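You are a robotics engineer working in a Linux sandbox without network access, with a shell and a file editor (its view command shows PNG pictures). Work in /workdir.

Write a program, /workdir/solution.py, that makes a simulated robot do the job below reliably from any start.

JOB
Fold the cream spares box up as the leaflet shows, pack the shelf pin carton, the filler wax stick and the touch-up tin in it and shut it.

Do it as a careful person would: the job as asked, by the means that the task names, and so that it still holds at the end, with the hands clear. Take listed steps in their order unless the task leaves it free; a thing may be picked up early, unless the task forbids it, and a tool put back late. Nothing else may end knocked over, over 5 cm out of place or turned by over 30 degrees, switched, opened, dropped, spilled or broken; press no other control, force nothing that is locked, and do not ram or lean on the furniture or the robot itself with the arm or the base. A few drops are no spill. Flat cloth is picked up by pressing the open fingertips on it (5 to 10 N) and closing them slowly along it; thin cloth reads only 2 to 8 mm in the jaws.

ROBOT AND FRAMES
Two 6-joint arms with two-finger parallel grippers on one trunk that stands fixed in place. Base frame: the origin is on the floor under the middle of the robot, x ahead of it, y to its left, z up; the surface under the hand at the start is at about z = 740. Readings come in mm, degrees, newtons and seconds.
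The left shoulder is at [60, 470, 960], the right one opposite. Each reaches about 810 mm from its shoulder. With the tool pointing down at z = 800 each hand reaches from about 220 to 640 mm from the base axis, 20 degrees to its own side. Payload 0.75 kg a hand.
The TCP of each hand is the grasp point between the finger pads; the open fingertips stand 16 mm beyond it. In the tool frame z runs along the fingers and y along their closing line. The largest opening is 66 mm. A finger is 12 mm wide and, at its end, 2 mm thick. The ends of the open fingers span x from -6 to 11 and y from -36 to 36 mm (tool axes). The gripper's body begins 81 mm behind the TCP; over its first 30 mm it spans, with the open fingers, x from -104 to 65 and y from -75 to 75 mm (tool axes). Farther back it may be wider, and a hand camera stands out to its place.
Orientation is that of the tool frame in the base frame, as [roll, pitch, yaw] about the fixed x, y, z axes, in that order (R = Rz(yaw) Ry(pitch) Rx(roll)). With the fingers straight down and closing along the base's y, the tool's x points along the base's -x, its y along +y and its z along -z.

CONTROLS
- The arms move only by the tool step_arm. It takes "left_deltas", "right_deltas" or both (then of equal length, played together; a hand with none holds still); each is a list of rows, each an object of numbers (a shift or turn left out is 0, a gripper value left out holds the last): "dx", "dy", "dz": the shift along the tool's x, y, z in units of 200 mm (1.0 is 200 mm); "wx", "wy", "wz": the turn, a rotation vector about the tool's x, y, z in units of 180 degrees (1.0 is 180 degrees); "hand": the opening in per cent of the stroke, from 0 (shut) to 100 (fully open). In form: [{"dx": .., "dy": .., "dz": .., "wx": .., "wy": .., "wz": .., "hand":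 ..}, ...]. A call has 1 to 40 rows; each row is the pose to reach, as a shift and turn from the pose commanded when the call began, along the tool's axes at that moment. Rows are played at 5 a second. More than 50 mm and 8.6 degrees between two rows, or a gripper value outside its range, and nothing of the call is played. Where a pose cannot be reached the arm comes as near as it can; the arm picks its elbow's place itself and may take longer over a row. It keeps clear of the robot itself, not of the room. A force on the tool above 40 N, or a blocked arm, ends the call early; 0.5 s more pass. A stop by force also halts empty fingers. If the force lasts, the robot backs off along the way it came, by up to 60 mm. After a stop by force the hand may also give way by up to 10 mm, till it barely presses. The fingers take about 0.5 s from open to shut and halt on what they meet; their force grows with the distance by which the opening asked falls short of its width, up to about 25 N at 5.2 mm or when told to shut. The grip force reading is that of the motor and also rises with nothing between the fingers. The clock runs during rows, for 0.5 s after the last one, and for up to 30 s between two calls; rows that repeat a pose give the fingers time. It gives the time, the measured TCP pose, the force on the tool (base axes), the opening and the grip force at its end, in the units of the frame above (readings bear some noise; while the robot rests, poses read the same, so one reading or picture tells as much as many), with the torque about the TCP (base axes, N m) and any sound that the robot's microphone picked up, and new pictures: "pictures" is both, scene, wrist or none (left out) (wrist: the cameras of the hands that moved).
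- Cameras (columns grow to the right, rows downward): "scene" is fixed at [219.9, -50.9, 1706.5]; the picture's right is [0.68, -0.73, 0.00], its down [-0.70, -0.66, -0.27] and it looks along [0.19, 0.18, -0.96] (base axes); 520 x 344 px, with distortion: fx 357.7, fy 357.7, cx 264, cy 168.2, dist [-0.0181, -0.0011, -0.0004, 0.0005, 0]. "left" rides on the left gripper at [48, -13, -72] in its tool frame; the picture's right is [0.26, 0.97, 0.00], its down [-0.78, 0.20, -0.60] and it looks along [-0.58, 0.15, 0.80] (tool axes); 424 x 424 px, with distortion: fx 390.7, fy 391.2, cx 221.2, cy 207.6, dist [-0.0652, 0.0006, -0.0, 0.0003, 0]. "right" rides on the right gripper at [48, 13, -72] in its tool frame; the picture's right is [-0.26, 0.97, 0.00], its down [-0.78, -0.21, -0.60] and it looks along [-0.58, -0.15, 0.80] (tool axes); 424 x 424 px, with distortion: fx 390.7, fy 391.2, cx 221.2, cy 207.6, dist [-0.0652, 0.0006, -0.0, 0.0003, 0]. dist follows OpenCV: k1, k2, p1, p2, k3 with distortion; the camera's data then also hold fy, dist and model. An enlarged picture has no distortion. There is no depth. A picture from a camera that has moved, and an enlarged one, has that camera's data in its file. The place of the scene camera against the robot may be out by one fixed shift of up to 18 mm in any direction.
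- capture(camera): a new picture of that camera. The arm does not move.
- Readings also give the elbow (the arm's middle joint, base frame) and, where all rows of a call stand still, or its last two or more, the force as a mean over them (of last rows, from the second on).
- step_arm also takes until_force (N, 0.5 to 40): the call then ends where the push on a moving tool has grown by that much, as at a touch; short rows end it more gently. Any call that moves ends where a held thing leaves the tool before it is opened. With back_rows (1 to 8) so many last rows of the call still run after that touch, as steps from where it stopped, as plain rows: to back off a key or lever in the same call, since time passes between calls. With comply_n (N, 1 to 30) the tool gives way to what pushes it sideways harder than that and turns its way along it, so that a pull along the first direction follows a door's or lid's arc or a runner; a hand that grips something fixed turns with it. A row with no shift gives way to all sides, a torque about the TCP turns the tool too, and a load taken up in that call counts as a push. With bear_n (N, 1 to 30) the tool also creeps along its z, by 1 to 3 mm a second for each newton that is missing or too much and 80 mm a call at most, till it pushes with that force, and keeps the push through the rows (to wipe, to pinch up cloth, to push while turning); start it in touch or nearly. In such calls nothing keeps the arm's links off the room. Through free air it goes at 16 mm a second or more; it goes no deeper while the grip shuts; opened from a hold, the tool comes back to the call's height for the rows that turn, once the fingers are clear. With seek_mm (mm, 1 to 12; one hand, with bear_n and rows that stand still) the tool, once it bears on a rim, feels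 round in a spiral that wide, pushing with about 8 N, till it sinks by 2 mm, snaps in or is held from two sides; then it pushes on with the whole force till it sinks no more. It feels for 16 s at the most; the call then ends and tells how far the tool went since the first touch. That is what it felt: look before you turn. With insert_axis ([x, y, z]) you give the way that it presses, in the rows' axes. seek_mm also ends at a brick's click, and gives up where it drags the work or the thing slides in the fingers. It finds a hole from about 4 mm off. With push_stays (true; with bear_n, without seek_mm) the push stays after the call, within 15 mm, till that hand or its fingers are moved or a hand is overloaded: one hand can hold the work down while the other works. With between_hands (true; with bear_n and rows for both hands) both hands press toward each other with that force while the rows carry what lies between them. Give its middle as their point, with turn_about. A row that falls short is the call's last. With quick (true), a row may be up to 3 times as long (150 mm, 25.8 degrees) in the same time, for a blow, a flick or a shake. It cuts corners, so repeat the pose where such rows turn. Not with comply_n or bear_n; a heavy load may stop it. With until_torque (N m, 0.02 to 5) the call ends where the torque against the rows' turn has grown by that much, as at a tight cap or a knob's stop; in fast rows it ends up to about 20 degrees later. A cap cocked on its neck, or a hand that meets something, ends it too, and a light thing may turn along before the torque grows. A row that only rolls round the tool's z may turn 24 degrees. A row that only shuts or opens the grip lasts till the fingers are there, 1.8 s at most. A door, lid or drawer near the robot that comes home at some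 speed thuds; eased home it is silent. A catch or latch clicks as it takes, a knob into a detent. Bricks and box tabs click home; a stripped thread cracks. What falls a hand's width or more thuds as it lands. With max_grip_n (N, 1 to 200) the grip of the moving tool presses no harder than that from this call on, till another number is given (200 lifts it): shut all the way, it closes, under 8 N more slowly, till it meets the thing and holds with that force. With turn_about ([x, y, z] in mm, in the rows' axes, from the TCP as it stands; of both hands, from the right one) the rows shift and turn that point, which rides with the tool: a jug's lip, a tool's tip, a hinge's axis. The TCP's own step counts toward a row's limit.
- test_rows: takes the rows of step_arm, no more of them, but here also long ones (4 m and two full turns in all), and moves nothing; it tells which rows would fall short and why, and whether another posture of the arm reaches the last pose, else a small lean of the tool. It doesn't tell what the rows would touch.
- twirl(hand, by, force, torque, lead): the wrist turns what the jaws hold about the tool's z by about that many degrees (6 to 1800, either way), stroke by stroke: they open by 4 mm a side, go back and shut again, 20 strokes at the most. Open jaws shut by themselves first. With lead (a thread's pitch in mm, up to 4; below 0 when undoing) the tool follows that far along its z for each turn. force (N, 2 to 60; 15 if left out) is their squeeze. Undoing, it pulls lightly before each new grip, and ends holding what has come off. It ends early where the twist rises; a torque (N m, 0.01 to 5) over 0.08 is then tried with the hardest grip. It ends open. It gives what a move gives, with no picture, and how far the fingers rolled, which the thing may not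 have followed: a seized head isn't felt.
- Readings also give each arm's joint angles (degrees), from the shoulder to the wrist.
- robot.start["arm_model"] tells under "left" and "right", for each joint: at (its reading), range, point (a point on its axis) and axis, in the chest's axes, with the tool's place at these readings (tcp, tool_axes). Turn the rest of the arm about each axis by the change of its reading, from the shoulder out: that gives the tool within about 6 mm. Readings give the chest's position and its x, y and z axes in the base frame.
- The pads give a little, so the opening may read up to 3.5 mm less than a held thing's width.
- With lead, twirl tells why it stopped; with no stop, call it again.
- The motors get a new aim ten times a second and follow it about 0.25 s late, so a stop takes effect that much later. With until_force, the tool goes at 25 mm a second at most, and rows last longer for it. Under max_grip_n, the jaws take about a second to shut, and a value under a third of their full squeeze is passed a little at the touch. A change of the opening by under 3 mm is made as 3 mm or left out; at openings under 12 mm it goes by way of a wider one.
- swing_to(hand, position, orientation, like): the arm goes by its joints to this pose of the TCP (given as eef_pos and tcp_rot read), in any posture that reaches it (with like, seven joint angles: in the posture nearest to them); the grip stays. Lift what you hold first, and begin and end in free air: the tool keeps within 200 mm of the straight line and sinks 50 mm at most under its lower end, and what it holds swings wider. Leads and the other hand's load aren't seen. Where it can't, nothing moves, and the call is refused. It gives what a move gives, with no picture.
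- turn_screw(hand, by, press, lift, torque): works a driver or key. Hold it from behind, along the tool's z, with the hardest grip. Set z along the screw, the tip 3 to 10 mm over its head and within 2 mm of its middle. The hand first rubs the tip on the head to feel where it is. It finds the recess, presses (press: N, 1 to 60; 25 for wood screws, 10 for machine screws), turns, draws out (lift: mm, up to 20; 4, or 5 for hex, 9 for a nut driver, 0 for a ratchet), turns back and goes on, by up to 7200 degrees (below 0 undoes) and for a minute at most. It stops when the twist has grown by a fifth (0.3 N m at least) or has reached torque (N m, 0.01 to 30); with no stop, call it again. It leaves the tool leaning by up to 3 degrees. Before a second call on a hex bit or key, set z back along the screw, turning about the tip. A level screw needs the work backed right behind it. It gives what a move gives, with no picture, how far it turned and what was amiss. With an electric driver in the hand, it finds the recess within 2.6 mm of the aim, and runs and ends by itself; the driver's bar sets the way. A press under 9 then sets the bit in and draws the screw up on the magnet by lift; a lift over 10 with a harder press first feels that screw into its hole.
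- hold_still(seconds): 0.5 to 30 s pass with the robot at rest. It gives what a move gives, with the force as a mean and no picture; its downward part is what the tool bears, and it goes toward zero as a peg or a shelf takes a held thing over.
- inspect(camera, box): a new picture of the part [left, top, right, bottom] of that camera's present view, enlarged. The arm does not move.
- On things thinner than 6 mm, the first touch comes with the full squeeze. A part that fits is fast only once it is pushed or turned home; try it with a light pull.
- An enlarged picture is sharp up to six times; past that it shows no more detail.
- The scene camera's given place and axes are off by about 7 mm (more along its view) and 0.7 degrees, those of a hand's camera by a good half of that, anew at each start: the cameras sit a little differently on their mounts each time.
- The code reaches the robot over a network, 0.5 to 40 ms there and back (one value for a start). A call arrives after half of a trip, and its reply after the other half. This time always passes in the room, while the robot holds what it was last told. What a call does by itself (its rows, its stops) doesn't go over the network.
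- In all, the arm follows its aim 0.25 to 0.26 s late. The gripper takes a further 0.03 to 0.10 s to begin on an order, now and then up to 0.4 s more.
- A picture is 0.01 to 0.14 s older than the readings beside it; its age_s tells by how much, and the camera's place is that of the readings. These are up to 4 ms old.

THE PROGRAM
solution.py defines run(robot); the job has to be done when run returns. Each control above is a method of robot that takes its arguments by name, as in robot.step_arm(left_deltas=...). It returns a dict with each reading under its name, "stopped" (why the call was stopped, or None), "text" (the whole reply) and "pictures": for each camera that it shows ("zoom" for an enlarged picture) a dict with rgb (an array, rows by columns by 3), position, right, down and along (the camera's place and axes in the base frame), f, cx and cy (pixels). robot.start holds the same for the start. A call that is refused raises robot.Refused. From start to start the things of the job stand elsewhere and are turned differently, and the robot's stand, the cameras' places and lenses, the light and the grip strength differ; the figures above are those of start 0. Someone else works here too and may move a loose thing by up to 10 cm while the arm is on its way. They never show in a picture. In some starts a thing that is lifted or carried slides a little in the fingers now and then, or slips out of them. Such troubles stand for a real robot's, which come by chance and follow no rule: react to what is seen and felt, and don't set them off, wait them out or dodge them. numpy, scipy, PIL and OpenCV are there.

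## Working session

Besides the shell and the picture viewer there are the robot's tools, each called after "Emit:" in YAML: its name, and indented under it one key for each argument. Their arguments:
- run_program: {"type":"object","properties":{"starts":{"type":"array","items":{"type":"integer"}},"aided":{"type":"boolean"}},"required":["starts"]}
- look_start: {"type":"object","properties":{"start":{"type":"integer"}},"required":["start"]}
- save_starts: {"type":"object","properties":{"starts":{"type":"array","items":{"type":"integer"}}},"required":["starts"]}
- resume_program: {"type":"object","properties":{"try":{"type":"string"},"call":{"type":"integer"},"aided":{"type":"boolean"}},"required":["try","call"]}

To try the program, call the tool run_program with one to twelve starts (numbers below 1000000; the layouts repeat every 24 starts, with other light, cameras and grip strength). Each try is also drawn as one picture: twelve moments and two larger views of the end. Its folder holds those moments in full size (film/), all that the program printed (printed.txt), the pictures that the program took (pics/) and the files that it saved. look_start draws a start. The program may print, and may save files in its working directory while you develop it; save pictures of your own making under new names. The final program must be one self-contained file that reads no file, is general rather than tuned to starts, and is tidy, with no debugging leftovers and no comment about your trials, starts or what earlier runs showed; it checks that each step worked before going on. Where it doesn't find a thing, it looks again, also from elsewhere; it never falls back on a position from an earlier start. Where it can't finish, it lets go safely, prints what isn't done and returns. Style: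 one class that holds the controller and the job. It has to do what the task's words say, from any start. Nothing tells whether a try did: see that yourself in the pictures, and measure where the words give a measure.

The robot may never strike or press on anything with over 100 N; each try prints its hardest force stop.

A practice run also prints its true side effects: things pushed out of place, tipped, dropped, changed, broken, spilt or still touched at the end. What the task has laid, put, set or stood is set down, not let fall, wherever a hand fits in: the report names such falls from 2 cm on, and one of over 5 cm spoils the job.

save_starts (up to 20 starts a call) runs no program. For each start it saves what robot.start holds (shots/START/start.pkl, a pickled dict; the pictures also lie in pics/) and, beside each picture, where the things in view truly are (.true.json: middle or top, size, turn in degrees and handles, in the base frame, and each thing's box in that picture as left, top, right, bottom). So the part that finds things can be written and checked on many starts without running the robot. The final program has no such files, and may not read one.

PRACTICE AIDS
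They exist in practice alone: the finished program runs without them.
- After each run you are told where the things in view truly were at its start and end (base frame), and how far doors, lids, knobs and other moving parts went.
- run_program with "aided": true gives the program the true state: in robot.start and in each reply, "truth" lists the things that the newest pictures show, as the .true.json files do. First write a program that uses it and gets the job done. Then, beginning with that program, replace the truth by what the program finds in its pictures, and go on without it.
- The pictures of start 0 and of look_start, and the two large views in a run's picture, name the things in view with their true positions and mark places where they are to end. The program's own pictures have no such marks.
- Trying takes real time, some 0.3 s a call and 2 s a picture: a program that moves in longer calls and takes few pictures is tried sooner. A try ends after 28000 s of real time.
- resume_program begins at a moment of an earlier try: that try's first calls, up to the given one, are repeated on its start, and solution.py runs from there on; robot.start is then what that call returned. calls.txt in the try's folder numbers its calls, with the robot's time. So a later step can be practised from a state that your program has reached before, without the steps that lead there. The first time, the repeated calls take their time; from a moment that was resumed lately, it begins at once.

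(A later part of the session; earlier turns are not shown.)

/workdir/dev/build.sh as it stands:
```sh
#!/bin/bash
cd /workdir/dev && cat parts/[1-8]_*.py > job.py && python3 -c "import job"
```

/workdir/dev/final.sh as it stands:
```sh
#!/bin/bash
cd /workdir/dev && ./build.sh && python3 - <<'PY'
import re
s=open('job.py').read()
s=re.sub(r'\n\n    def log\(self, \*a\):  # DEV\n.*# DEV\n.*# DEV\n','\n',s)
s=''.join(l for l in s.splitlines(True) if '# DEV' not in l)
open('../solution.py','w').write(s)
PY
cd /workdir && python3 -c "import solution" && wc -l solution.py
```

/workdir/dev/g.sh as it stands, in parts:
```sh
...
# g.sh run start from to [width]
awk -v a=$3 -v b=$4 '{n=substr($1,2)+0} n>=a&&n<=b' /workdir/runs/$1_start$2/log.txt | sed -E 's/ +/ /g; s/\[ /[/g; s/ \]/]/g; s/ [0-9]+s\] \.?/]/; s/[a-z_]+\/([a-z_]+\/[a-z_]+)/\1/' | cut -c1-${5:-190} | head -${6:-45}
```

View /workdir/tmp/a.png

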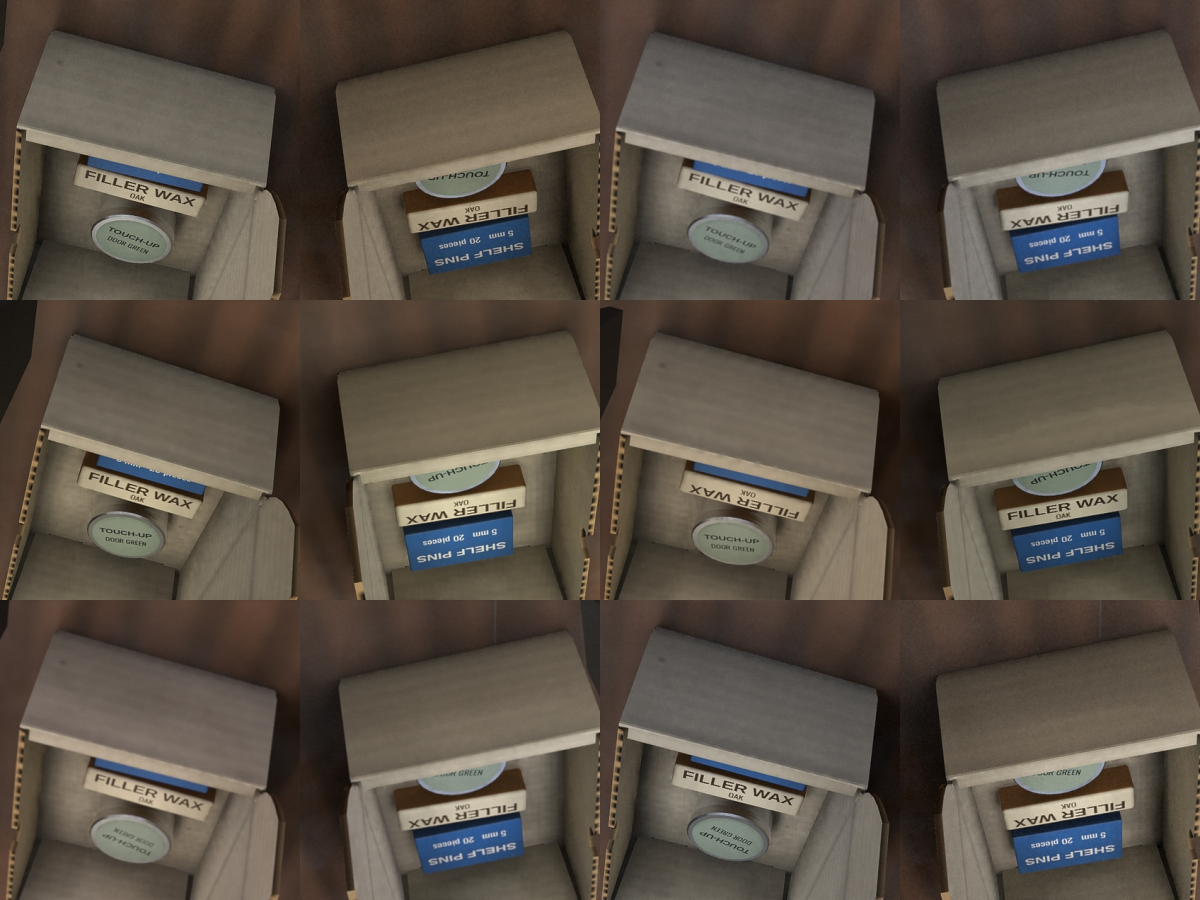

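```bash
cd /workdir && sed -n '/DO tuck the lid in 1/,/DONE.*tuck the lid/p' runs/100_start358/log.txt | sed -E 's/ +/ /g; s/\[ /[/g' | cut -c1-190 | head -50; echo; for s in 321 2422 5011; do echo == $s; sed -n '/DO tuck the lid in 1/,/DONE.*tuck the lid/p' runs/100_start$s/log.txt | sed -E 's/ +/ /g; s/\[ /[/g' | cut -c1-190 | grep -E 'lower_lid l|lower_lid/press r' | tail -5; done
```

```text
[878 1278s] DO tuck the lid in 1
[880 1285s] . lower_lid/press/hover r [89.5 -1.9 83.8] e [0.5 -1.9 -1.2] F [2 -4 2] w 65.9
[881 1287s] . lower_lid/press r [89.4 -0.6 78.1] e [0.4 -0.6 -1.1] F [2 -2 3] w 50.0
[882 1288s] . lower_lid/press r [88.5 -0.6 70.3] e [-0.5 -0.6 1.2] F [2 -2 11] w 50.0
[883 1290s] . lower_lid/press r [87.9 0.9 69.7] e [-1.1 0.9 0.6] F [2 0 22] w 50.0
[886 1291s] V lower_lid/locate mis=0.004 [-0.8 0.5 0.1]
[888 1295s] . lower_lid/hover l [-19.6 45.5 215.7] e [0.4 -2.3 -1.4] F [-8 -5 -2] w 65.5
[889 1301s] . lower_lid l [-22.5 -21.7 67.3] e [-2.5 2.4 -1.5] F [2 0 3] w 43.3 LID=78 TUCK=75 RT=94 RI=86 BOXMOVE [1.9 21.4] -11.36 tilt 0
[890 1303s] . lower_lid l [-23.6 -27.2 68.9] e [-3.6 0.1 -3.3] F [-8 -6 7] w 42.9 LID=85 TUCK=55
[891 1304s] . lower_lid l [-19.7 -24.9 112.7] e [0.3 2.4 0.5] F [1 1 -4] w 43.3 LID=76
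[892 1307s] . lower_lid/withdraw l [-269.9 -29.3 112.5] e [0.1 -2. 0.3] F [3 4 -2] w 43.3 BW=91
[894 1309s] . lower_lid/withdraw l [-314.1 10.9 224.4] e [1.1 -1.5 -5. ] F [1 0 -3] w 65.9
[895 1313s] . rest/withdraw r [270.1 2.3 99.2] e [0.1 2.3 -0.8] F [-1 3 -5] w 50.0 LID=46
[897 1316s] . rest/withdraw r [326.5 37.8 224.5] e [2.3 -1.5 -4.9] F [1 0 -2] w 65.9
[902 1318s] V is_tucked_in/locate mis=0.003 [-0.5 -1. -0.3] LID=50/46 TUCK=52/55 LW=92/92 RW=93/92
[902 1318s] DO tuck the lid in 2
[904 1328s] . lower_lid/press/hover r [91.5 -2.6 82.5] e [2.5 -2.6 -2.5] F [3 -1 3] w 65.9
[905 1329s] . lower_lid/press r [90.5 0.4 77.1] e [1.5 0.4 -2. ] F [3 -1 5] w 50.0
[906 1331s] . lower_lid/press r [88.4 0.7 70.5] e [-0.6 0.7 1.3] F [1 0 10] w 50.0
[907 1333s] . lower_lid/press r [87.4 -0.6 69.9] e [-1.6 -0.6 0.7] F [0 0 23] w 50.0 RT=95
[910 1334s] V lower_lid/locate mis=0.002 [-0.2 -1. 0.6]
[912 1337s] . lower_lid/hover l [-20.7 -28. 162.8] e [-0.7 -1.9 0.1] F [-6 -5 -1] w 65.9
[913 1343s] . lower_lid l [-18.9 -25.3 71.8] e [1.1 -1.2 2.9] F [2 -3 9] w 44.0 LID=78 TUCK=107
[914 1346s] . lower_lid l [-18.5 -31.4 66.8] e [1.5 -4.1 -5.4] F [-3 -4 3] w 44.0 LID=87 TUCK=92 FW=89
[915 1347s] . lower_lid l [-19.3 -27.1 113.3] e [0.7 0.2 1.1] F [1 0 -4] w 44.0
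[916 1349s] . lower_lid/withdraw l [-270.4 -26.7 113.7] e [-0.4 0.6 1.5] F [2 6 -2] w 44.0
[918 1352s] . lower_lid/withdraw l [-307.7 -63.4 228.3] e [1.6 3.1 -1.2] F [0 1 0] w 65.9
[919 1356s] . rest/withdraw r [268.2 0.2 102.9] e [-1.8 1.6 2.9] F [-2 2 -2] w 50.0
[921 1360s] . rest/withdraw r [313.3 75.9 224.2] e [-0.5 -3.7 -5.2] F [-1 -1 -3] w 65.9
[926 1363s] ? V is_tucked_in/locate mis=0.001 [-0.7 -0.5 0.3] LID=90/87 TUCK=116/92 LW=52/92 RW=93/92
[927 1368s] DONE 25 tuck the lid in x 2 LID=87 TUCK=92 RT=95 RI=85 box [364.8 4.1] -103.6

== 321
[1000 1374s] . lower_lid/press r [86.9 -0.5 70.1] e [-2.1 -0.5 1. ] F [2 -2 11] w 50.0
[1001 1376s] . lower_lid/press r [86.8 -0.4 69.8] e [-2.2 -0.4 0.6] F [1 -2 22] w 50.0
[1007 1386s] . lower_lid l [-18.4 -24.9 69. ] e [1.6 -0.9 0.1] F [2 -3 9] w 41.7 LID=74 TUCK=117
[1008 1388s] . lower_lid l [-19.7 -31.7 66.2] e [0.3 -4.4 -6. ] F [-7 -5 3] w 41.1 LID=88 TUCK=92
[1009 1389s] . lower_lid l [-20.6 -26.9 112.3] e [-0.6 0.4 0.1] F [0 0 -3] w 41.1
== 2422
[941 1323s] . lower_lid/press r [89.4 3.8 70.1] e [0.4 3.8 0.9] F [2 0 13] w 50.0
[942 1325s] . lower_lid/press r [88.9 3.7 69.8] e [-0.1 3.7 0.6] F [2 0 22] w 50.0
[948 1336s] . lower_lid l [-18.9 -25.4 68.6] e [1.1 -1.3 -0.3] F [1 -2 8] w 41.0 LID=75 TUCK=118
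[949 1338s] . lower_lid l [-18.6 -31.4 71.2] e [1.4 -4.1 -1. ] F [-7 -6 7] w 43.1 LID=82 TUCK=96
[950 1339s] . lower_lid l [-19.9 -27.7 114. ] e [0.1 -0.4 1.8] F [1 1 -3] w 43.3 LID=78 TUCK=99
== 5011
[976 1354s] . lower_lid/press r [88.3 0.6 69.9] e [-0.7 0.6 0.8] F [1 -1 9] w 49.9
[977 1356s] . lower_lid/press r [88.1 1.2 69.5] e [-0.9 1.2 0.4] F [3 -2 22] w 49.9 RT=88
[983 1367s] . lower_lid l [-18.8 -26.1 68.2] e [1.2 -2. -0.7] F [1 -2 7] w 40.9 LID=74 TUCK=118
[984 1369s] . lower_lid l [-19.6 -32.1 66.2] e [0.4 -4.8 -6. ] F [-7 -5 2] w 40.0 FW=89 LID=87 TUCK=92
[985 1370s] . lower_lid l [-20.5 -27.3 112.2] e [-0.5 -0. -0. ] F [0 -2 -4] w 43.5
```

```bash
cd /workdir && dev/final.sh && cp solution.py dev/final_101.py && grep -nE 'DEV|open\(|pickle|truth|print\(' solution.py; awk '{ if (length>125) print FILENAME": "FNR": "length }' solution.py; python -m pyflakes solution.py 2>&1 | head; diff dev/final_080.py solution.py | grep -c '^>' ; python -c "print([s%24 for s in (606,9100,71047,5010,9101,23400,23401,23402,154203,477308,477309,610)])"
```

```text
1611 solution.py
862:                print(f"The {hand} hand could not withdraw: {trouble}")
1592:                print(f"Trouble while trying to {name}: {trouble}")
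1605:            print(f"Stopped: {trouble}. Not done: {'; '.join(step[0] for step in steps)}.")
1607:            print("The box is folded, packed and shut.")
solution.py: 158: 127
solution.py: 335: 128
solution.py: 982: 127
solution.py: 1084: 128
solution.py: 1420: 126
python3.13: No module named pyflakes
69
[6, 4, 7, 18, 5, 0, 1, 2, 3, 20, 21, 10]
```

Emit:
run_program:
  starts: [606,9100,71047,5010,9101,23400,23401,23402,154203,477308,477309,610]

```text
start 606: the program ran to its end; ended at 1317 s after 913 calls; force stops 0; side effects: none; picture: runs/101_start606/film.png
truly, at the start (base frame, mm): cream spares box middle [297.0, -8.0, 741.0], turned -99.0 degrees; shelf pin carton middle [319.0, 308.0, 749.0], turned 29.0 degrees; cream spares box inside top [301.0, -8.0, 743.0], turned -99.0 degrees; filler wax stick middle [429.0, 270.0, 748.0], turned -94.0 degrees; touch-up tin middle [326.0, -322.0, 750.0], turned 165.0 degrees; cream spares box right back ear middle [362.0, -133.0, 741.0], turned to 0.0 degrees (shut 90.0, open 0.0); cream spares box right lid wing middle [447.0, -136.0, 741.0], turned to 0.0 degrees (shut 90.0, open 0.0); cream spares box back wall middle [381.0, -20.0, 741.0], turned to -0.0 degrees (shut 90.0, open 0.0); cream spares box lid middle [463.0, -33.0, 741.0], turned to -0.0 degrees (shut 90.0, open 0.0); cream spares box right outer wall middle [278.0, -130.0, 741.0], turned to -0.0 degrees (shut 90.0, open 0.0); cream spares box right wall top middle [273.0, -164.0, 741.0], turned to 0.0 degrees (shut 90.0, open 0.0); cream spares box right inner wall middle [268.0, -197.0, 741.0], turned to 0.0 degrees (shut 90.0, open 0.0); cream spares box tuck flap middle [541.0, -44.0, 741.0], turned to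 -0.0 degrees (shut 90.0, open 0.0); cream spares box left inner wall middle [325.0, 181.0, 741.0], turned to 0.0 degrees (shut 90.0, open 0.0); cream spares box left wall top middle [320.0, 148.0, 741.0], turned to 0.0 degrees (shut 90.0, open 0.0); cream spares box left outer wall middle [315.0, 115.0, 741.0], turned to -0.0 degrees (shut 90.0, open 0.0)
truly, at the end (base frame, mm): cream spares box left wall top middle [352.0, 91.0, 803.0], turned to 87.0 degrees (shut 90.0, open 0.0); cream spares box right wall top middle [341.0, -90.0, 802.0], turned to 92.2 degrees (shut 90.0, open 0.0); cream spares box left outer wall middle [352.0, 94.0, 772.0], turned to 89.6 degrees (shut 90.0, open 0.0); cream spares box right outer wall middle [341.0, -93.0, 772.0], turned to 89.6 degrees (shut 90.0, open 0.0); cream spares box left inner wall middle [352.0, 87.0, 773.0], turned to 92.3 degrees (shut 90.0, open 0.0); cream spares box left lid wing middle [353.0, 82.0, 778.0], turned to 92.0 degrees (shut 90.0, open 0.0); cream spares box right inner wall middle [342.0, -86.0, 772.0], turned to 87.2 degrees (shut 90.0, open 0.0); cream spares box right lid wing middle [343.0, -80.0, 778.0], turned to 92.4 degrees (shut 90.0, open 0.0); cream spares box lid middle [347.0, 0.0, 800.0], turned to 91.5 degrees (shut 90.0, open 0.0); cream spares box back wall middle [400.0, -3.0, 772.0], turned to 91.1 degrees (shut 90.0, open 0.0); cream spares box front wall middle [292.0, 4.0, 772.0], turned to 89.4 degrees (shut 90.0, open 0.0); cream spares box tuck flap middle [295.0, 4.0, 771.0], turned to 88.1 degrees (shut 90.0, open 0.0); leaflet middle [700.0, -102.0, 873.0], turned -93.0 degrees
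truly, parts that move: cream spares box right back ear turns from 90 (shut) to 0 (open) degrees: 0 at the start, 0 to 172 on the way, 89.5 at the end; cream spares box right lid wing turns from 90 (shut) to 0 (open) degrees: 0 at the start, 0 to 155.7 on the way, 92.4 at the end; cream spares box back wall turns from 90 (shut) to 0 (open) degrees: -0 at the start, -0 to 91.1 on the way, 91.1 at the end; cream spares box lid turns from 90 (shut) to 0 (open) degrees: -0 at the start, -1.3 to 91.5 on the way, 91.5 at the end; cream spares box right outer wall turns from 90 (shut) to 0 (open) degrees: -0 at the start, -0.1 to 90.4 on the way, 89.6 at the end; cream spares box right wall top turns from 90 (shut) to 0 (open) degrees: 0 at the start, 0 to 98 on the way, 92.2 at the end; cream spares box right inner wall turns from 90 (shut) to 0 (open) degrees: 0 at the start, 0 to 108.2 on the way, 87.2 at the end; cream spares box tuck flap turns from 90 (shut) to 0 (open) degrees: -0 at the start, -0.6 to 115.8 on the way, 88.1 at the end
The box is folded, packed and shut.

start 9100: the program ran to its end; ended at 1363 s after 927 calls; force stops 0; side effects: none; picture: runs/101_start9100/film.png
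truly, at the start (base frame, mm): cream spares box middle [348.0, -81.0, 741.0], turned -79.0 degrees; shelf pin carton middle [372.0, 204.0, 749.0], turned 113.0 degrees; cream spares box inside top [352.0, -80.0, 743.0], turned -79.0 degrees; filler wax stick middle [564.0, 163.0, 748.0], turned -163.0 degrees; touch-up tin middle [463.0, -315.0, 750.0], turned 54.0 degrees; cream spares box left wall top middle [318.0, 74.0, 741.0], turned to 0.0 degrees (shut 90.0, open 0.0); cream spares box left inner wall middle [312.0, 107.0, 741.0], turned to 0.0 degrees (shut 90.0, open 0.0); cream spares box left outer wall middle [325.0, 41.0, 741.0], turned to -0.0 degrees (shut 90.0, open 0.0); cream spares box left back ear middle [408.0, 47.0, 741.0], turned to 0.0 degrees (shut 90.0, open 0.0); cream spares box left front ear middle [245.0, 16.0, 741.0], turned to -0.0 degrees (shut 90.0, open 0.0); cream spares box right outer wall middle [371.0, -202.0, 741.0], turned to -0.0 degrees (shut 90.0, open 0.0); cream spares box right wall top middle [377.0, -236.0, 741.0], turned to 0.0 degrees (shut 90.0, open 0.0); cream spares box right inner wall middle [383.0, -268.0, 741.0], turned to 0.0 degrees (shut 90.0, open 0.0); cream spares box right front ear middle [287.0, -208.0, 741.0], turned to -0.0 degrees (shut 90.0, open 0.0); cream spares box left lid wing middle [493.0, 53.0, 741.0], turned to 0.0 degrees (shut 90.0, open 0.0); cream spares box right back ear middle [451.0, -177.0, 741.0], turned to 0.0 degrees (shut 90.0, open 0.0)
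truly, at the end (base frame, mm): cream spares box middle [342.0, 3.0, 742.0], turned -93.0 degrees; cream spares box left wall top middle [346.0, 94.0, 803.0], turned to 87.9 degrees (shut 90.0, open 0.0); cream spares box right wall top middle [338.0, -87.0, 802.0], turned to 94.9 degrees (shut 90.0, open 0.0); cream spares box left outer wall middle [347.0, 97.0, 772.0], turned to 89.5 degrees (shut 90.0, open 0.0); cream spares box left inner wall middle [346.0, 90.0, 773.0], turned to 91.4 degrees (shut 90.0, open 0.0); cream spares box right outer wall middle [338.0, -90.0, 772.0], turned to 89.6 degrees (shut 90.0, open 0.0); cream spares box left lid wing middle [347.0, 84.0, 778.0], turned to 92.3 degrees (shut 90.0, open 0.0); cream spares box right inner wall middle [338.0, -83.0, 772.0], turned to 85.4 degrees (shut 90.0, open 0.0); cream spares box right lid wing middle [339.0, -78.0, 778.0], turned to 91.5 degrees (shut 90.0, open 0.0); cream spares box lid middle [343.0, 3.0, 800.0], turned to 91.4 degrees (shut 90.0, open 0.0); cream spares box back wall middle [395.0, 1.0, 772.0], turned to 91.1 degrees (shut 90.0, open 0.0); cream spares box front wall middle [288.0, 6.0, 772.0], turned to 89.3 degrees (shut 90.0, open 0.0); cream spares box tuck flap middle [291.0, 6.0, 771.0], turned to 88.1 degrees (shut 90.0, open 0.0)
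truly, parts that move: cream spares box left wall top turns from 90 (shut) to 0 (open) degrees: 0 at the start, 0 to 97.2 on the way, 87.9 at the end; cream spares box left inner wall turns from 90 (shut) to 0 (open) degrees: 0 at the start, 0 to 109.8 on the way, 91.4 at the end; cream spares box left outer wall turns from 90 (shut) to 0 (open) degrees: -0 at the start, -0.1 to 91 on the way, 89.5 at the end; cream spares box left back ear turns from 90 (shut) to 0 (open) degrees: 0 at the start, 0 to 172 on the way, 89.5 at the end; cream spares box left front ear turns from 90 (shut) to 0 (open) degrees: -0 at the start, -24.9 to 170.4 on the way, 89.5 at the end; cream spares box right outer wall turns from 90 (shut) to 0 (open) degrees: -0 at the start, -0 to 90.4 on the way, 89.6 at the end; cream spares box right wall top turns from 90 (shut) to 0 (open) degrees: 0 at the start, 0 to 97.6 on the way, 94.9 at the end; cream spares box right inner wall turns from 90 (shut) to 0 (open) degrees: 0 at the start, 0 to 108.5 on the way, 85.4 at the end
The box is folded, packed and shut.

start 71047: the program ran to its end; ended at 1335 s after 918 calls; force stops 0; side effects: none; picture: runs/101_start71047/film.png
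truly, at the start (base frame, mm): cream spares box middle [305.0, 94.0, 741.0], turned -114.0 degrees; shelf pin carton middle [244.0, 304.0, 749.0], turned 172.0 degrees; cream spares box inside top [308.0, 92.0, 743.0], turned -114.0 degrees; filler wax stick middle [561.0, 355.0, 748.0], turned 170.0 degrees; touch-up tin middle [458.0, -213.0, 750.0], turned 154.0 degrees; cream spares box right back ear middle [335.0, -44.0, 741.0], turned to 0.0 degrees (shut 90.0, open 0.0); cream spares box back wall middle [382.0, 59.0, 741.0], turned to -0.0 degrees (shut 90.0, open 0.0); cream spares box right lid wing middle [416.0, -70.0, 741.0], turned to 0.0 degrees (shut 90.0, open 0.0); cream spares box right outer wall middle [254.0, -20.0, 741.0], turned to -0.0 degrees (shut 90.0, open 0.0); cream spares box lid middle [458.0, 26.0, 741.0], turned to -0.0 degrees (shut 90.0, open 0.0); cream spares box right wall top middle [241.0, -51.0, 741.0], turned to 0.0 degrees (shut 90.0, open 0.0); cream spares box right inner wall middle [227.0, -81.0, 741.0], turned to 0.0 degrees (shut 90.0, open 0.0); cream spares box right front ear middle [183.0, 23.0, 741.0], turned to -0.0 degrees (shut 90.0, open 0.0); cream spares box tuck flap middle [530.0, -6.0, 741.0], turned to -0.0 degrees (shut 90.0, open 0.0); cream spares box left inner wall middle [382.0, 269.0, 741.0], turned to 0.0 degrees (shut 90.0, open 0.0); cream spares box front wall middle [228.0, 128.0, 741.0], turned to 0.0 degrees (shut 90.0, open 0.0)
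truly, at the end (base frame, mm): cream spares box middle [346.0, 3.0, 741.0], turned -92.0 degrees; cream spares box left wall top middle [349.0, 93.0, 803.0], turned to 87.8 degrees (shut 90.0, open 0.0); cream spares box right wall top middle [343.0, -87.0, 802.0], turned to 93.7 degrees (shut 90.0, open 0.0); cream spares box left outer wall middle [349.0, 96.0, 772.0], turned to 89.6 degrees (shut 90.0, open 0.0); cream spares box left inner wall middle [349.0, 89.0, 773.0], turned to 91.5 degrees (shut 90.0, open 0.0); cream spares box left lid wing middle [350.0, 84.0, 778.0], turned to 90.7 degrees (shut 90.0, open 0.0); cream spares box right outer wall middle [343.0, -91.0, 772.0], turned to 89.6 degrees (shut 90.0, open 0.0); cream spares box right lid wing middle [344.0, -79.0, 778.0], turned to 91.6 degrees (shut 90.0, open 0.0); cream spares box right inner wall middle [343.0, -84.0, 772.0], turned to 85.6 degrees (shut 90.0, open 0.0); cream spares box lid middle [346.0, 3.0, 800.0], turned to 91.5 degrees (shut 90.0, open 0.0); cream spares box back wall middle [399.0, 1.0, 772.0], turned to 91.1 degrees (shut 90.0, open 0.0); cream spares box tuck flap middle [295.0, 5.0, 771.0], turned to 88.1 degrees (shut 90.0, open 0.0); cream spares box front wall middle [292.0, 5.0, 772.0], turned to 89.3 degrees (shut 90.0, open 0.0)
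truly, parts that move: cream spares box right back ear turns from 90 (shut) to 0 (open) degrees: 0 at the start, -0.1 to 172 on the way, 90 at the end; cream spares box back wall turns from 90 (shut) to 0 (open) degrees: -0 at the start, -0 to 91.1 on the way, 91.1 at the end; cream spares box right lid wing turns from 90 (shut) to 0 (open) degrees: 0 at the start, 0 to 154.3 on the way, 91.6 at the end; cream spares box right outer wall turns from 90 (shut) to 0 (open) degrees: -0 at the start, -0.1 to 90.5 on the way, 89.6 at the end; cream spares box lid turns from 90 (shut) to 0 (open) degrees: -0 at the start, -1.3 to 91.5 on the way, 91.5 at the end; cream spares box right wall top turns from 90 (shut) to 0 (open) degrees: 0 at the start, 0 to 98.4 on the way, 93.7 at the end; cream spares box right inner wall turns from 90 (shut) to 0 (open) degrees: 0 at the start, 0 to 108 on the way, 85.6 at the end; cream spares box right front ear turns from 90 (shut) to 0 (open) degrees: -0 at the start, -27.9 to 165 on the way, 90 at the end
The box is folded, packed and shut.

start 5010: the program ran to its end; ended at 1387 s after 946 calls; force stops 0; side effects: none; picture: runs/101_start5010/film.png
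truly, at the start (base frame, mm): cream spares box middle [371.0, -6.0, 741.0], turned -90.0 degrees; shelf pin carton middle [312.0, 277.0, 749.0], turned -107.0 degrees; cream spares box inside top [375.0, -6.0, 743.0], turned -90.0 degrees; filler wax stick middle [486.0, 245.0, 748.0], turned 90.0 degrees; touch-up tin middle [296.0, -285.0, 750.0], turned 113.0 degrees; cream spares box left inner wall middle [371.0, 185.0, 741.0], turned to 0.0 degrees (shut 90.0, open 0.0); cream spares box left wall top middle [371.0, 152.0, 741.0], turned to 0.0 degrees (shut 90.0, open 0.0); cream spares box left outer wall middle [371.0, 118.0, 741.0], turned to -0.0 degrees (shut 90.0, open 0.0); cream spares box right outer wall middle [370.0, -130.0, 741.0], turned to -0.0 degrees (shut 90.0, open 0.0); cream spares box right front ear middle [287.0, -119.0, 741.0], turned to -0.0 degrees (shut 90.0, open 0.0); cream spares box right wall top middle [370.0, -164.0, 741.0], turned to 0.0 degrees (shut 90.0, open 0.0); cream spares box left back ear middle [454.0, 108.0, 741.0], turned to 0.0 degrees (shut 90.0, open 0.0); cream spares box left front ear middle [288.0, 108.0, 741.0], turned to -0.0 degrees (shut 90.0, open 0.0); cream spares box front wall middle [286.0, -6.0, 741.0], turned to 0.0 degrees (shut 90.0, open 0.0); cream spares box right inner wall middle [370.0, -197.0, 741.0], turned to 0.0 degrees (shut 90.0, open 0.0); cream spares box right back ear middle [453.0, -120.0, 741.0], turned to 0.0 degrees (shut 90.0, open 0.0)
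truly, at the end (base frame, mm): cream spares box middle [342.0, 11.0, 741.0], turned -93.0 degrees; cream spares box left wall top middle [347.0, 101.0, 803.0], turned to 86.7 degrees (shut 90.0, open 0.0); cream spares box right wall top middle [338.0, -79.0, 802.0], turned to 93.7 degrees (shut 90.0, open 0.0); cream spares box left outer wall middle [347.0, 104.0, 772.0], turned to 89.6 degrees (shut 90.0, open 0.0); cream spares box left inner wall middle [346.0, 97.0, 773.0], turned to 92.6 degrees (shut 90.0, open 0.0); cream spares box left front ear middle [316.0, 102.0, 771.0], turned to 89.5 degrees (shut 90.0, open 0.0); cream spares box left lid wing middle [347.0, 92.0, 778.0], turned to 92.0 degrees (shut 90.0, open 0.0); cream spares box right outer wall middle [338.0, -83.0, 772.0], turned to 89.6 degrees (shut 90.0, open 0.0); cream spares box right inner wall middle [338.0, -76.0, 772.0], turned to 85.6 degrees (shut 90.0, open 0.0); cream spares box right lid wing middle [340.0, -70.0, 778.0], turned to 92.8 degrees (shut 90.0, open 0.0); cream spares box right front ear middle [308.0, -78.0, 771.0], turned to 89.5 degrees (shut 90.0, open 0.0); cream spares box lid middle [343.0, 11.0, 800.0], turned to 91.5 degrees (shut 90.0, open 0.0); cream spares box back wall middle [396.0, 8.0, 772.0], turned to 91.1 degrees (shut 90.0, open 0.0); cream spares box front wall middle [288.0, 13.0, 772.0], turned to 89.4 degrees (shut 90.0, open 0.0); cream spares box tuck flap middle [291.0, 13.0, 771.0], turned to 88.1 degrees (shut 90.0, open 0.0)
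truly, parts that move: cream spares box left inner wall turns from 90 (shut) to 0 (open) degrees: 0 at the start, 0 to 109 on the way, 92.6 at the end; cream spares box left wall top turns from 90 (shut) to 0 (open) degrees: 0 at the start, 0 to 89.9 on the way, 86.7 at the end; cream spares box left outer wall turns from 90 (shut) to 0 (open) degrees: -0 at the start, -0 to 92.2 on the way, 89.6 at the end; cream spares box right outer wall turns from 90 (shut) to 0 (open) degrees: -0 at the start, -0 to 90.4 on the way, 89.6 at the end; cream spares box right front ear turns from 90 (shut) to 0 (open) degrees: -0 at the start, -27.9 to 165.6 on the way, 89.5 at the end; cream spares box right wall top turns from 90 (shut) to 0 (open) degrees: 0 at the start, 0 to 98.4 on the way, 93.7 at the end; cream spares box left back ear turns from 90 (shut) to 0 (open) degrees: 0 at the start, 0 to 172 on the way, 89.5 at the end; cream spares box left front ear turns from 90 (shut) to 0 (open) degrees: -0 at the start, -27.9 to 172 on the way, 89.5 at the end
The box is folded, packed and shut.

start 9101: the program ran to its end; ended at 1243 s after 837 calls; force stops 0; side effects: none; picture: runs/101_start9101/film.png
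truly, at the start (base frame, mm): cream spares box middle [311.0, 2.0, 741.0], turned -81.0 degrees; shelf pin carton middle [371.0, 314.0, 749.0], turned -5.0 degrees; cream spares box inside top [315.0, 3.0, 743.0], turned -81.0 degrees; filler wax stick middle [212.0, 380.0, 748.0], turned 9.0 degrees; cream spares box right front ear middle [246.0, -122.0, 741.0], turned to -0.0 degrees (shut 90.0, open 0.0); cream spares box front wall middle [228.0, -10.0, 741.0], turned to 0.0 degrees (shut 90.0, open 0.0); cream spares box right outer wall middle [330.0, -120.0, 741.0], turned to -0.0 degrees (shut 90.0, open 0.0); cream spares box right wall top middle [335.0, -154.0, 741.0], turned to 0.0 degrees (shut 90.0, open 0.0); cream spares box right inner wall middle [340.0, -186.0, 741.0], turned to 0.0 degrees (shut 90.0, open 0.0); cream spares box right back ear middle [410.0, -97.0, 741.0], turned to 0.0 degrees (shut 90.0, open 0.0); cream spares box back wall middle [395.0, 15.0, 741.0], turned to -0.0 degrees (shut 90.0, open 0.0); cream spares box left front ear middle [212.0, 102.0, 741.0], turned to -0.0 degrees (shut 90.0, open 0.0); cream spares box left outer wall middle [292.0, 125.0, 741.0], turned to -0.0 degrees (shut 90.0, open 0.0); cream spares box right lid wing middle [493.0, -76.0, 741.0], turned to 0.0 degrees (shut 90.0, open 0.0); cream spares box left back ear middle [376.0, 127.0, 741.0], turned to 0.0 degrees (shut 90.0, open 0.0); cream spares box lid middle [477.0, 28.0, 741.0], turned to -0.0 degrees (shut 90.0, open 0.0)
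truly, at the end (base frame, mm): cream spares box middle [349.0, -3.0, 741.0], turned -92.0 degrees; cream spares box left wall top middle [351.0, 87.0, 803.0], turned to 87.0 degrees (shut 90.0, open 0.0); cream spares box right wall top middle [346.0, -93.0, 803.0], turned to 87.9 degrees (shut 90.0, open 0.0); cream spares box left outer wall middle [351.0, 91.0, 772.0], turned to 89.6 degrees (shut 90.0, open 0.0); cream spares box right outer wall middle [346.0, -96.0, 772.0], turned to 89.6 degrees (shut 90.0, open 0.0); cream spares box left inner wall middle [351.0, 83.0, 773.0], turned to 92.3 degrees (shut 90.0, open 0.0); cream spares box left lid wing middle [352.0, 78.0, 778.0], turned to 91.8 degrees (shut 90.0, open 0.0); cream spares box left front ear middle [321.0, 88.0, 771.0], turned to 89.5 degrees (shut 90.0, open 0.0); cream spares box right inner wall middle [346.0, -89.0, 773.0], turned to 91.4 degrees (shut 90.0, open 0.0); cream spares box right lid wing middle [347.0, -84.0, 778.0], turned to 92.0 degrees (shut 90.0, open 0.0); cream spares box lid middle [349.0, -3.0, 800.0], turned to 91.5 degrees (shut 90.0, open 0.0); cream spares box back wall middle [402.0, -4.0, 772.0], turned to 91.1 degrees (shut 90.0, open 0.0); cream spares box tuck flap middle [297.0, -2.0, 771.0], turned to 88.1 degrees (shut 90.0, open 0.0); cream spares box front wall middle [294.0, -1.0, 772.0], turned to 89.4 degrees (shut 90.0, open 0.0)
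truly, parts that move: cream spares box right front ear turns from 90 (shut) to 0 (open) degrees: -0 at the start, -27.1 to 167.2 on the way, 90 at the end; cream spares box front wall turns from 90 (shut) to 0 (open) degrees: 0 at the start, 0 to 146.2 on the way, 89.4 at the end; cream spares box right outer wall turns from 90 (shut) to 0 (open) degrees: -0 at the start, -0 to 90.4 on the way, 89.6 at the end; cream spares box right wall top turns from 90 (shut) to 0 (open) degrees: 0 at the start, 0 to 98.1 on the way, 87.9 at the end; cream spares box right inner wall turns from 90 (shut) to 0 (open) degrees: 0 at the start, -0.1 to 108.4 on the way, 91.4 at the end; cream spares box right back ear turns from 90 (shut) to 0 (open) degrees: 0 at the start, -0.1 to 172 on the way, 90 at the end; cream spares box back wall turns from 90 (shut) to 0 (open) degrees: -0 at the start, -0 to 91.1 on the way, 91.1 at the end; cream spares box left front ear turns from 90 (shut) to 0 (open) degrees: -0 at the start, -27.1 to 171.1 on the way, 89.5 at the end
The box is folded, packed and shut.

start 23400: the program ran to its end; ended at 1326 s after 886 calls; force stops 0; side effects: none; picture: runs/101_start23400/film.png
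truly, at the start (base frame, mm): cream spares box middle [347.0, 104.0, 741.0], turned -108.0 degrees; shelf pin carton middle [427.0, 427.0, 749.0], turned -161.0 degrees; cream spares box inside top [351.0, 103.0, 743.0], turned -108.0 degrees; filler wax stick middle [529.0, 356.0, 748.0], turned -90.0 degrees; touch-up tin middle [528.0, -197.0, 750.0], turned 102.0 degrees; cream spares box left inner wall middle [405.0, 286.0, 741.0], turned to 0.0 degrees (shut 90.0, open 0.0); cream spares box left wall top middle [395.0, 254.0, 741.0], turned to 0.0 degrees (shut 90.0, open 0.0); cream spares box left outer wall middle [384.0, 222.0, 741.0], turned to -0.0 degrees (shut 90.0, open 0.0); cream spares box left back ear middle [461.0, 187.0, 741.0], turned to 0.0 degrees (shut 90.0, open 0.0); cream spares box right outer wall middle [309.0, -14.0, 741.0], turned to -0.0 degrees (shut 90.0, open 0.0); cream spares box right wall top middle [299.0, -47.0, 741.0], turned to 0.0 degrees (shut 90.0, open 0.0); cream spares box right front ear middle [233.0, 21.0, 741.0], turned to -0.0 degrees (shut 90.0, open 0.0); cream spares box left front ear middle [302.0, 237.0, 741.0], turned to -0.0 degrees (shut 90.0, open 0.0); cream spares box right inner wall middle [289.0, -78.0, 741.0], turned to 0.0 degrees (shut 90.0, open 0.0); cream spares box right back ear middle [392.0, -30.0, 741.0], turned to 0.0 degrees (shut 90.0, open 0.0); cream spares box left lid wing middle [538.0, 153.0, 741.0], turned to 0.0 degrees (shut 90.0, open 0.0)
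truly, at the end (base frame, mm): cream spares box middle [349.0, 1.0, 741.0], turned -94.0 degrees; cream spares box left wall top middle [355.0, 91.0, 803.0], turned to 87.8 degrees (shut 90.0, open 0.0); cream spares box right wall top middle [343.0, -89.0, 803.0], turned to 87.8 degrees (shut 90.0, open 0.0); cream spares box left outer wall middle [355.0, 94.0, 772.0], turned to 89.5 degrees (shut 90.0, open 0.0); cream spares box left inner wall middle [355.0, 87.0, 773.0], turned to 91.5 degrees (shut 90.0, open 0.0); cream spares box left front ear middle [324.0, 93.0, 771.0], turned to 89.5 degrees (shut 90.0, open 0.0); cream spares box left lid wing middle [355.0, 82.0, 778.0], turned to 91.9 degrees (shut 90.0, open 0.0); cream spares box right outer wall middle [342.0, -93.0, 772.0], turned to 89.6 degrees (shut 90.0, open 0.0); cream spares box right inner wall middle [343.0, -86.0, 773.0], turned to 91.6 degrees (shut 90.0, open 0.0); cream spares box right lid wing middle [344.0, -80.0, 778.0], turned to 92.1 degrees (shut 90.0, open 0.0); cream spares box right front ear middle [312.0, -87.0, 771.0], turned to 90.0 degrees (shut 90.0, open 0.0); cream spares box lid middle [349.0, 1.0, 800.0], turned to 91.5 degrees (shut 90.0, open 0.0); cream spares box back wall middle [402.0, -3.0, 772.0], turned to 91.1 degrees (shut 90.0, open 0.0); cream spares box front wall middle [295.0, 4.0, 772.0], turned to 89.3 degrees (shut 90.0, open 0.0); cream spares box tuck flap middle [298.0, 4.0, 771.0], turned to 88.1 degrees (shut 90.0, open 0.0)
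truly, parts that move: cream spares box left inner wall turns from 90 (shut) to 0 (open) degrees: 0 at the start, 0 to 109.1 on the way, 91.5 at the end; cream spares box left wall top turns from 90 (shut) to 0 (open) degrees: 0 at the start, 0 to 97.1 on the way, 87.8 at the end; cream spares box left outer wall turns from 90 (shut) to 0 (open) degrees: -0 at the start, -0.1 to 90.9 on the way, 89.5 at the end; cream spares box left back ear turns from 90 (shut) to 0 (open) degrees: 0 at the start, 0 to 172 on the way, 89.5 at the end; cream spares box right outer wall turns from 90 (shut) to 0 (open) degrees: -0 at the start, -0 to 90.4 on the way, 89.6 at the end; cream spares box right wall top turns from 90 (shut) to 0 (open) degrees: 0 at the start, 0 to 98.1 on the way, 87.8 at the end; cream spares box right front ear turns from 90 (shut) to 0 (open) degrees: -0 at the start, -24.8 to 165 on the way, 90 at the end; cream spares box left front ear turns from 90 (shut) to 0 (open) degrees: -0 at the start, -24.8 to 166.3 on the way, 89.5 at the end
The box is folded, packed and shut.

start 23401: the program ran to its end; ended at 1393 s after 934 calls; force stops 0; side effects: none; picture: runs/101_start23401/film.png
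truly, at the start (base frame, mm): cream spares box middle [375.0, 33.0, 741.0], turned -123.0 degrees; shelf pin carton middle [594.0, 129.0, 749.0], turned 63.0 degrees; cream spares box inside top [379.0, 31.0, 743.0], turned -123.0 degrees; filler wax stick middle [305.0, 233.0, 748.0], turned 97.0 degrees; touch-up tin middle [497.0, -361.0, 750.0], turned 95.0 degrees; cream spares box left front ear middle [368.0, 173.0, 741.0], turned to -0.0 degrees (shut 90.0, open 0.0); cream spares box front wall middle [305.0, 79.0, 741.0], turned to 0.0 degrees (shut 90.0, open 0.0); cream spares box right outer wall middle [307.0, -71.0, 741.0], turned to -0.0 degrees (shut 90.0, open 0.0); cream spares box right back ear middle [383.0, -108.0, 741.0], turned to 0.0 degrees (shut 90.0, open 0.0); cream spares box left outer wall middle [443.0, 136.0, 741.0], turned to -0.0 degrees (shut 90.0, open 0.0); cream spares box left wall top middle [462.0, 165.0, 741.0], turned to 0.0 degrees (shut 90.0, open 0.0); cream spares box right lid wing middle [459.0, -147.0, 741.0], turned to 0.0 degrees (shut 90.0, open 0.0); cream spares box left inner wall middle [480.0, 193.0, 741.0], turned to 0.0 degrees (shut 90.0, open 0.0); cream spares box right front ear middle [244.0, -17.0, 741.0], turned to -0.0 degrees (shut 90.0, open 0.0); cream spares box back wall middle [446.0, -14.0, 741.0], turned to -0.0 degrees (shut 90.0, open 0.0); cream spares box left back ear middle [507.0, 82.0, 741.0], turned to 0.0 degrees (shut 90.0, open 0.0)
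truly, at the end (base frame, mm): cream spares box middle [344.0, 5.0, 741.0], turned -93.0 degrees; cream spares box left wall top middle [348.0, 95.0, 803.0], turned to 87.6 degrees (shut 90.0, open 0.0); cream spares box right wall top middle [339.0, -86.0, 803.0], turned to 88.5 degrees (shut 90.0, open 0.0); cream spares box left outer wall middle [348.0, 98.0, 772.0], turned to 89.5 degrees (shut 90.0, open 0.0); cream spares box left inner wall middle [348.0, 91.0, 773.0], turned to 91.7 degrees (shut 90.0, open 0.0); cream spares box left front ear middle [318.0, 96.0, 771.0], turned to 89.5 degrees (shut 90.0, open 0.0); cream spares box left lid wing middle [349.0, 86.0, 778.0], turned to 92.3 degrees (shut 90.0, open 0.0); cream spares box right outer wall middle [339.0, -89.0, 772.0], turned to 89.6 degrees (shut 90.0, open 0.0); cream spares box right inner wall middle [340.0, -82.0, 773.0], turned to 90.8 degrees (shut 90.0, open 0.0); cream spares box right lid wing middle [341.0, -76.0, 778.0], turned to 93.0 degrees (shut 90.0, open 0.0); cream spares box lid middle [344.0, 5.0, 800.0], turned to 91.5 degrees (shut 90.0, open 0.0); cream spares box back wall middle [397.0, 2.0, 772.0], turned to 91.1 degrees (shut 90.0, open 0.0); cream spares box front wall middle [290.0, 7.0, 772.0], turned to 89.4 degrees (shut 90.0, open 0.0); cream spares box tuck flap middle [293.0, 7.0, 771.0], turned to 88.1 degrees (shut 90.0, open 0.0)
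truly, parts that move: cream spares box left front ear turns from 90 (shut) to 0 (open) degrees: -0 at the start, -26.1 to 170.9 on the way, 89.5 at the end; cream spares box front wall turns from 90 (shut) to 0 (open) degrees: 0 at the start, 0 to 145.8 on the way, 89.4 at the end; cream spares box right outer wall turns from 90 (shut) to 0 (open) degrees: -0 at the start, -0.1 to 90.4 on the way, 89.6 at the end; cream spares box right back ear turns from 90 (shut) to 0 (open) degrees: 0 at the start, 0 to 172 on the way, 90 at the end; cream spares box left outer wall turns from 90 (shut) to 0 (open) degrees: -0 at the start, -0.1 to 91 on the way, 89.5 at the end; cream spares box left wall top turns from 90 (shut) to 0 (open) degrees: 0 at the start, 0 to 97.1 on the way, 87.6 at the end; cream spares box right lid wing turns from 90 (shut) to 0 (open) degrees: 0 at the start, 0 to 156.6 on the way, 93 at the end; cream spares box left inner wall turns from 90 (shut) to 0 (open) degrees: 0 at the start, 0 to 109.3 on the way, 91.7 at the end
The box is folded, packed and shut.

start 23402: the program ran to its end; ended at 1323 s after 919 calls; force stops 0; side effects: none; picture: runs/101_start23402/film.png
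truly, at the start (base frame, mm): cream spares box middle [359.0, -124.0, 741.0], turned -93.0 degrees; shelf pin carton middle [513.0, 173.0, 749.0], turned -159.0 degrees; cream spares box inside top [363.0, -124.0, 743.0], turned -93.0 degrees; filler wax stick middle [388.0, 208.0, 748.0], turned 42.0 degrees; touch-up tin middle [410.0, -448.0, 750.0], turned -55.0 degrees; cream spares box right outer wall middle [352.0, -248.0, 741.0], turned to -0.0 degrees (shut 90.0, open 0.0); cream spares box right back ear middle [436.0, -242.0, 741.0], turned to 0.0 degrees (shut 90.0, open 0.0); cream spares box right wall top middle [351.0, -282.0, 741.0], turned to 0.0 degrees (shut 90.0, open 0.0); cream spares box right inner wall middle [349.0, -315.0, 741.0], turned to 0.0 degrees (shut 90.0, open 0.0); cream spares box right front ear middle [270.0, -234.0, 741.0], turned to -0.0 degrees (shut 90.0, open 0.0); cream spares box back wall middle [443.0, -129.0, 741.0], turned to -0.0 degrees (shut 90.0, open 0.0); cream spares box right lid wing middle [521.0, -237.0, 741.0], turned to 0.0 degrees (shut 90.0, open 0.0); cream spares box left inner wall middle [369.0, 67.0, 741.0], turned to 0.0 degrees (shut 90.0, open 0.0); cream spares box front wall middle [275.0, -120.0, 741.0], turned to 0.0 degrees (shut 90.0, open 0.0); cream spares box left wall top middle [367.0, 33.0, 741.0], turned to 0.0 degrees (shut 90.0, open 0.0); cream spares box left outer wall middle [365.0, 0.0, 741.0], turned to -0.0 degrees (shut 90.0, open 0.0)
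truly, at the end (base frame, mm): cream spares box middle [339.0, -2.0, 741.0], turned -92.0 degrees; cream spares box left wall top middle [342.0, 88.0, 803.0], turned to 86.5 degrees (shut 90.0, open 0.0); cream spares box right wall top middle [336.0, -92.0, 803.0], turned to 87.6 degrees (shut 90.0, open 0.0); cream spares box left outer wall middle [342.0, 91.0, 772.0], turned to 89.6 degrees (shut 90.0, open 0.0); cream spares box right outer wall middle [336.0, -96.0, 772.0], turned to 89.6 degrees (shut 90.0, open 0.0); cream spares box left inner wall middle [342.0, 84.0, 773.0], turned to 92.8 degrees (shut 90.0, open 0.0); cream spares box left lid wing middle [343.0, 79.0, 778.0], turned to 91.6 degrees (shut 90.0, open 0.0); cream spares box left front ear middle [312.0, 89.0, 771.0], turned to 89.5 degrees (shut 90.0, open 0.0); cream spares box right inner wall middle [336.0, -89.0, 773.0], turned to 91.7 degrees (shut 90.0, open 0.0); cream spares box right lid wing middle [337.0, -83.0, 778.0], turned to 92.1 degrees (shut 90.0, open 0.0); cream spares box right front ear middle [305.0, -91.0, 771.0], turned to 90.0 degrees (shut 90.0, open 0.0); cream spares box lid middle [339.0, -2.0, 800.0], turned to 91.4 degrees (shut 90.0, open 0.0); cream spares box back wall middle [392.0, -4.0, 772.0], turned to 91.1 degrees (shut 90.0, open 0.0); cream spares box tuck flap middle [288.0, 0.0, 771.0], turned to 88.2 degrees (shut 90.0, open 0.0); cream spares box front wall middle [285.0, 0.0, 772.0], turned to 89.3 degrees (shut 90.0, open 0.0)
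truly, parts that move: cream spares box right outer wall turns from 90 (shut) to 0 (open) degrees: -0 at the start, -0.1 to 90.4 on the way, 89.6 at the end; cream spares box right back ear turns from 90 (shut) to 0 (open) degrees: 0 at the start, 0 to 172 on the way, 90.1 at the end; cream spares box right wall top turns from 90 (shut) to 0 (open) degrees: 0 at the start, 0 to 98.2 on the way, 87.6 at the end; cream spares box right inner wall turns from 90 (shut) to 0 (open) degrees: 0 at the start, 0 to 107.8 on the way, 91.7 at the end; cream spares box right front ear turns from 90 (shut) to 0 (open) degrees: -0 at the start, -25.1 to 162.4 on the way, 90 at the end; cream spares box back wall turns from 90 (shut) to 0 (open) degrees: -0 at the start, -0 to 91.2 on the way, 91.1 at the end; cream spares box right lid wing turns from 90 (shut) to 0 (open) degrees: 0 at the start, 0 to 155.3 on the way, 92.1 at the end; cream spares box left inner wall turns from 90 (shut) to 0 (open) degrees: 0 at the start, 0 to 110.1 on the way, 92.8 at the end
The box is folded, packed and shut.

start 154203: the program ran to its end; ended at 1314 s after 908 calls; force stops 0; side effects: none; picture: runs/101_start154203/film.png
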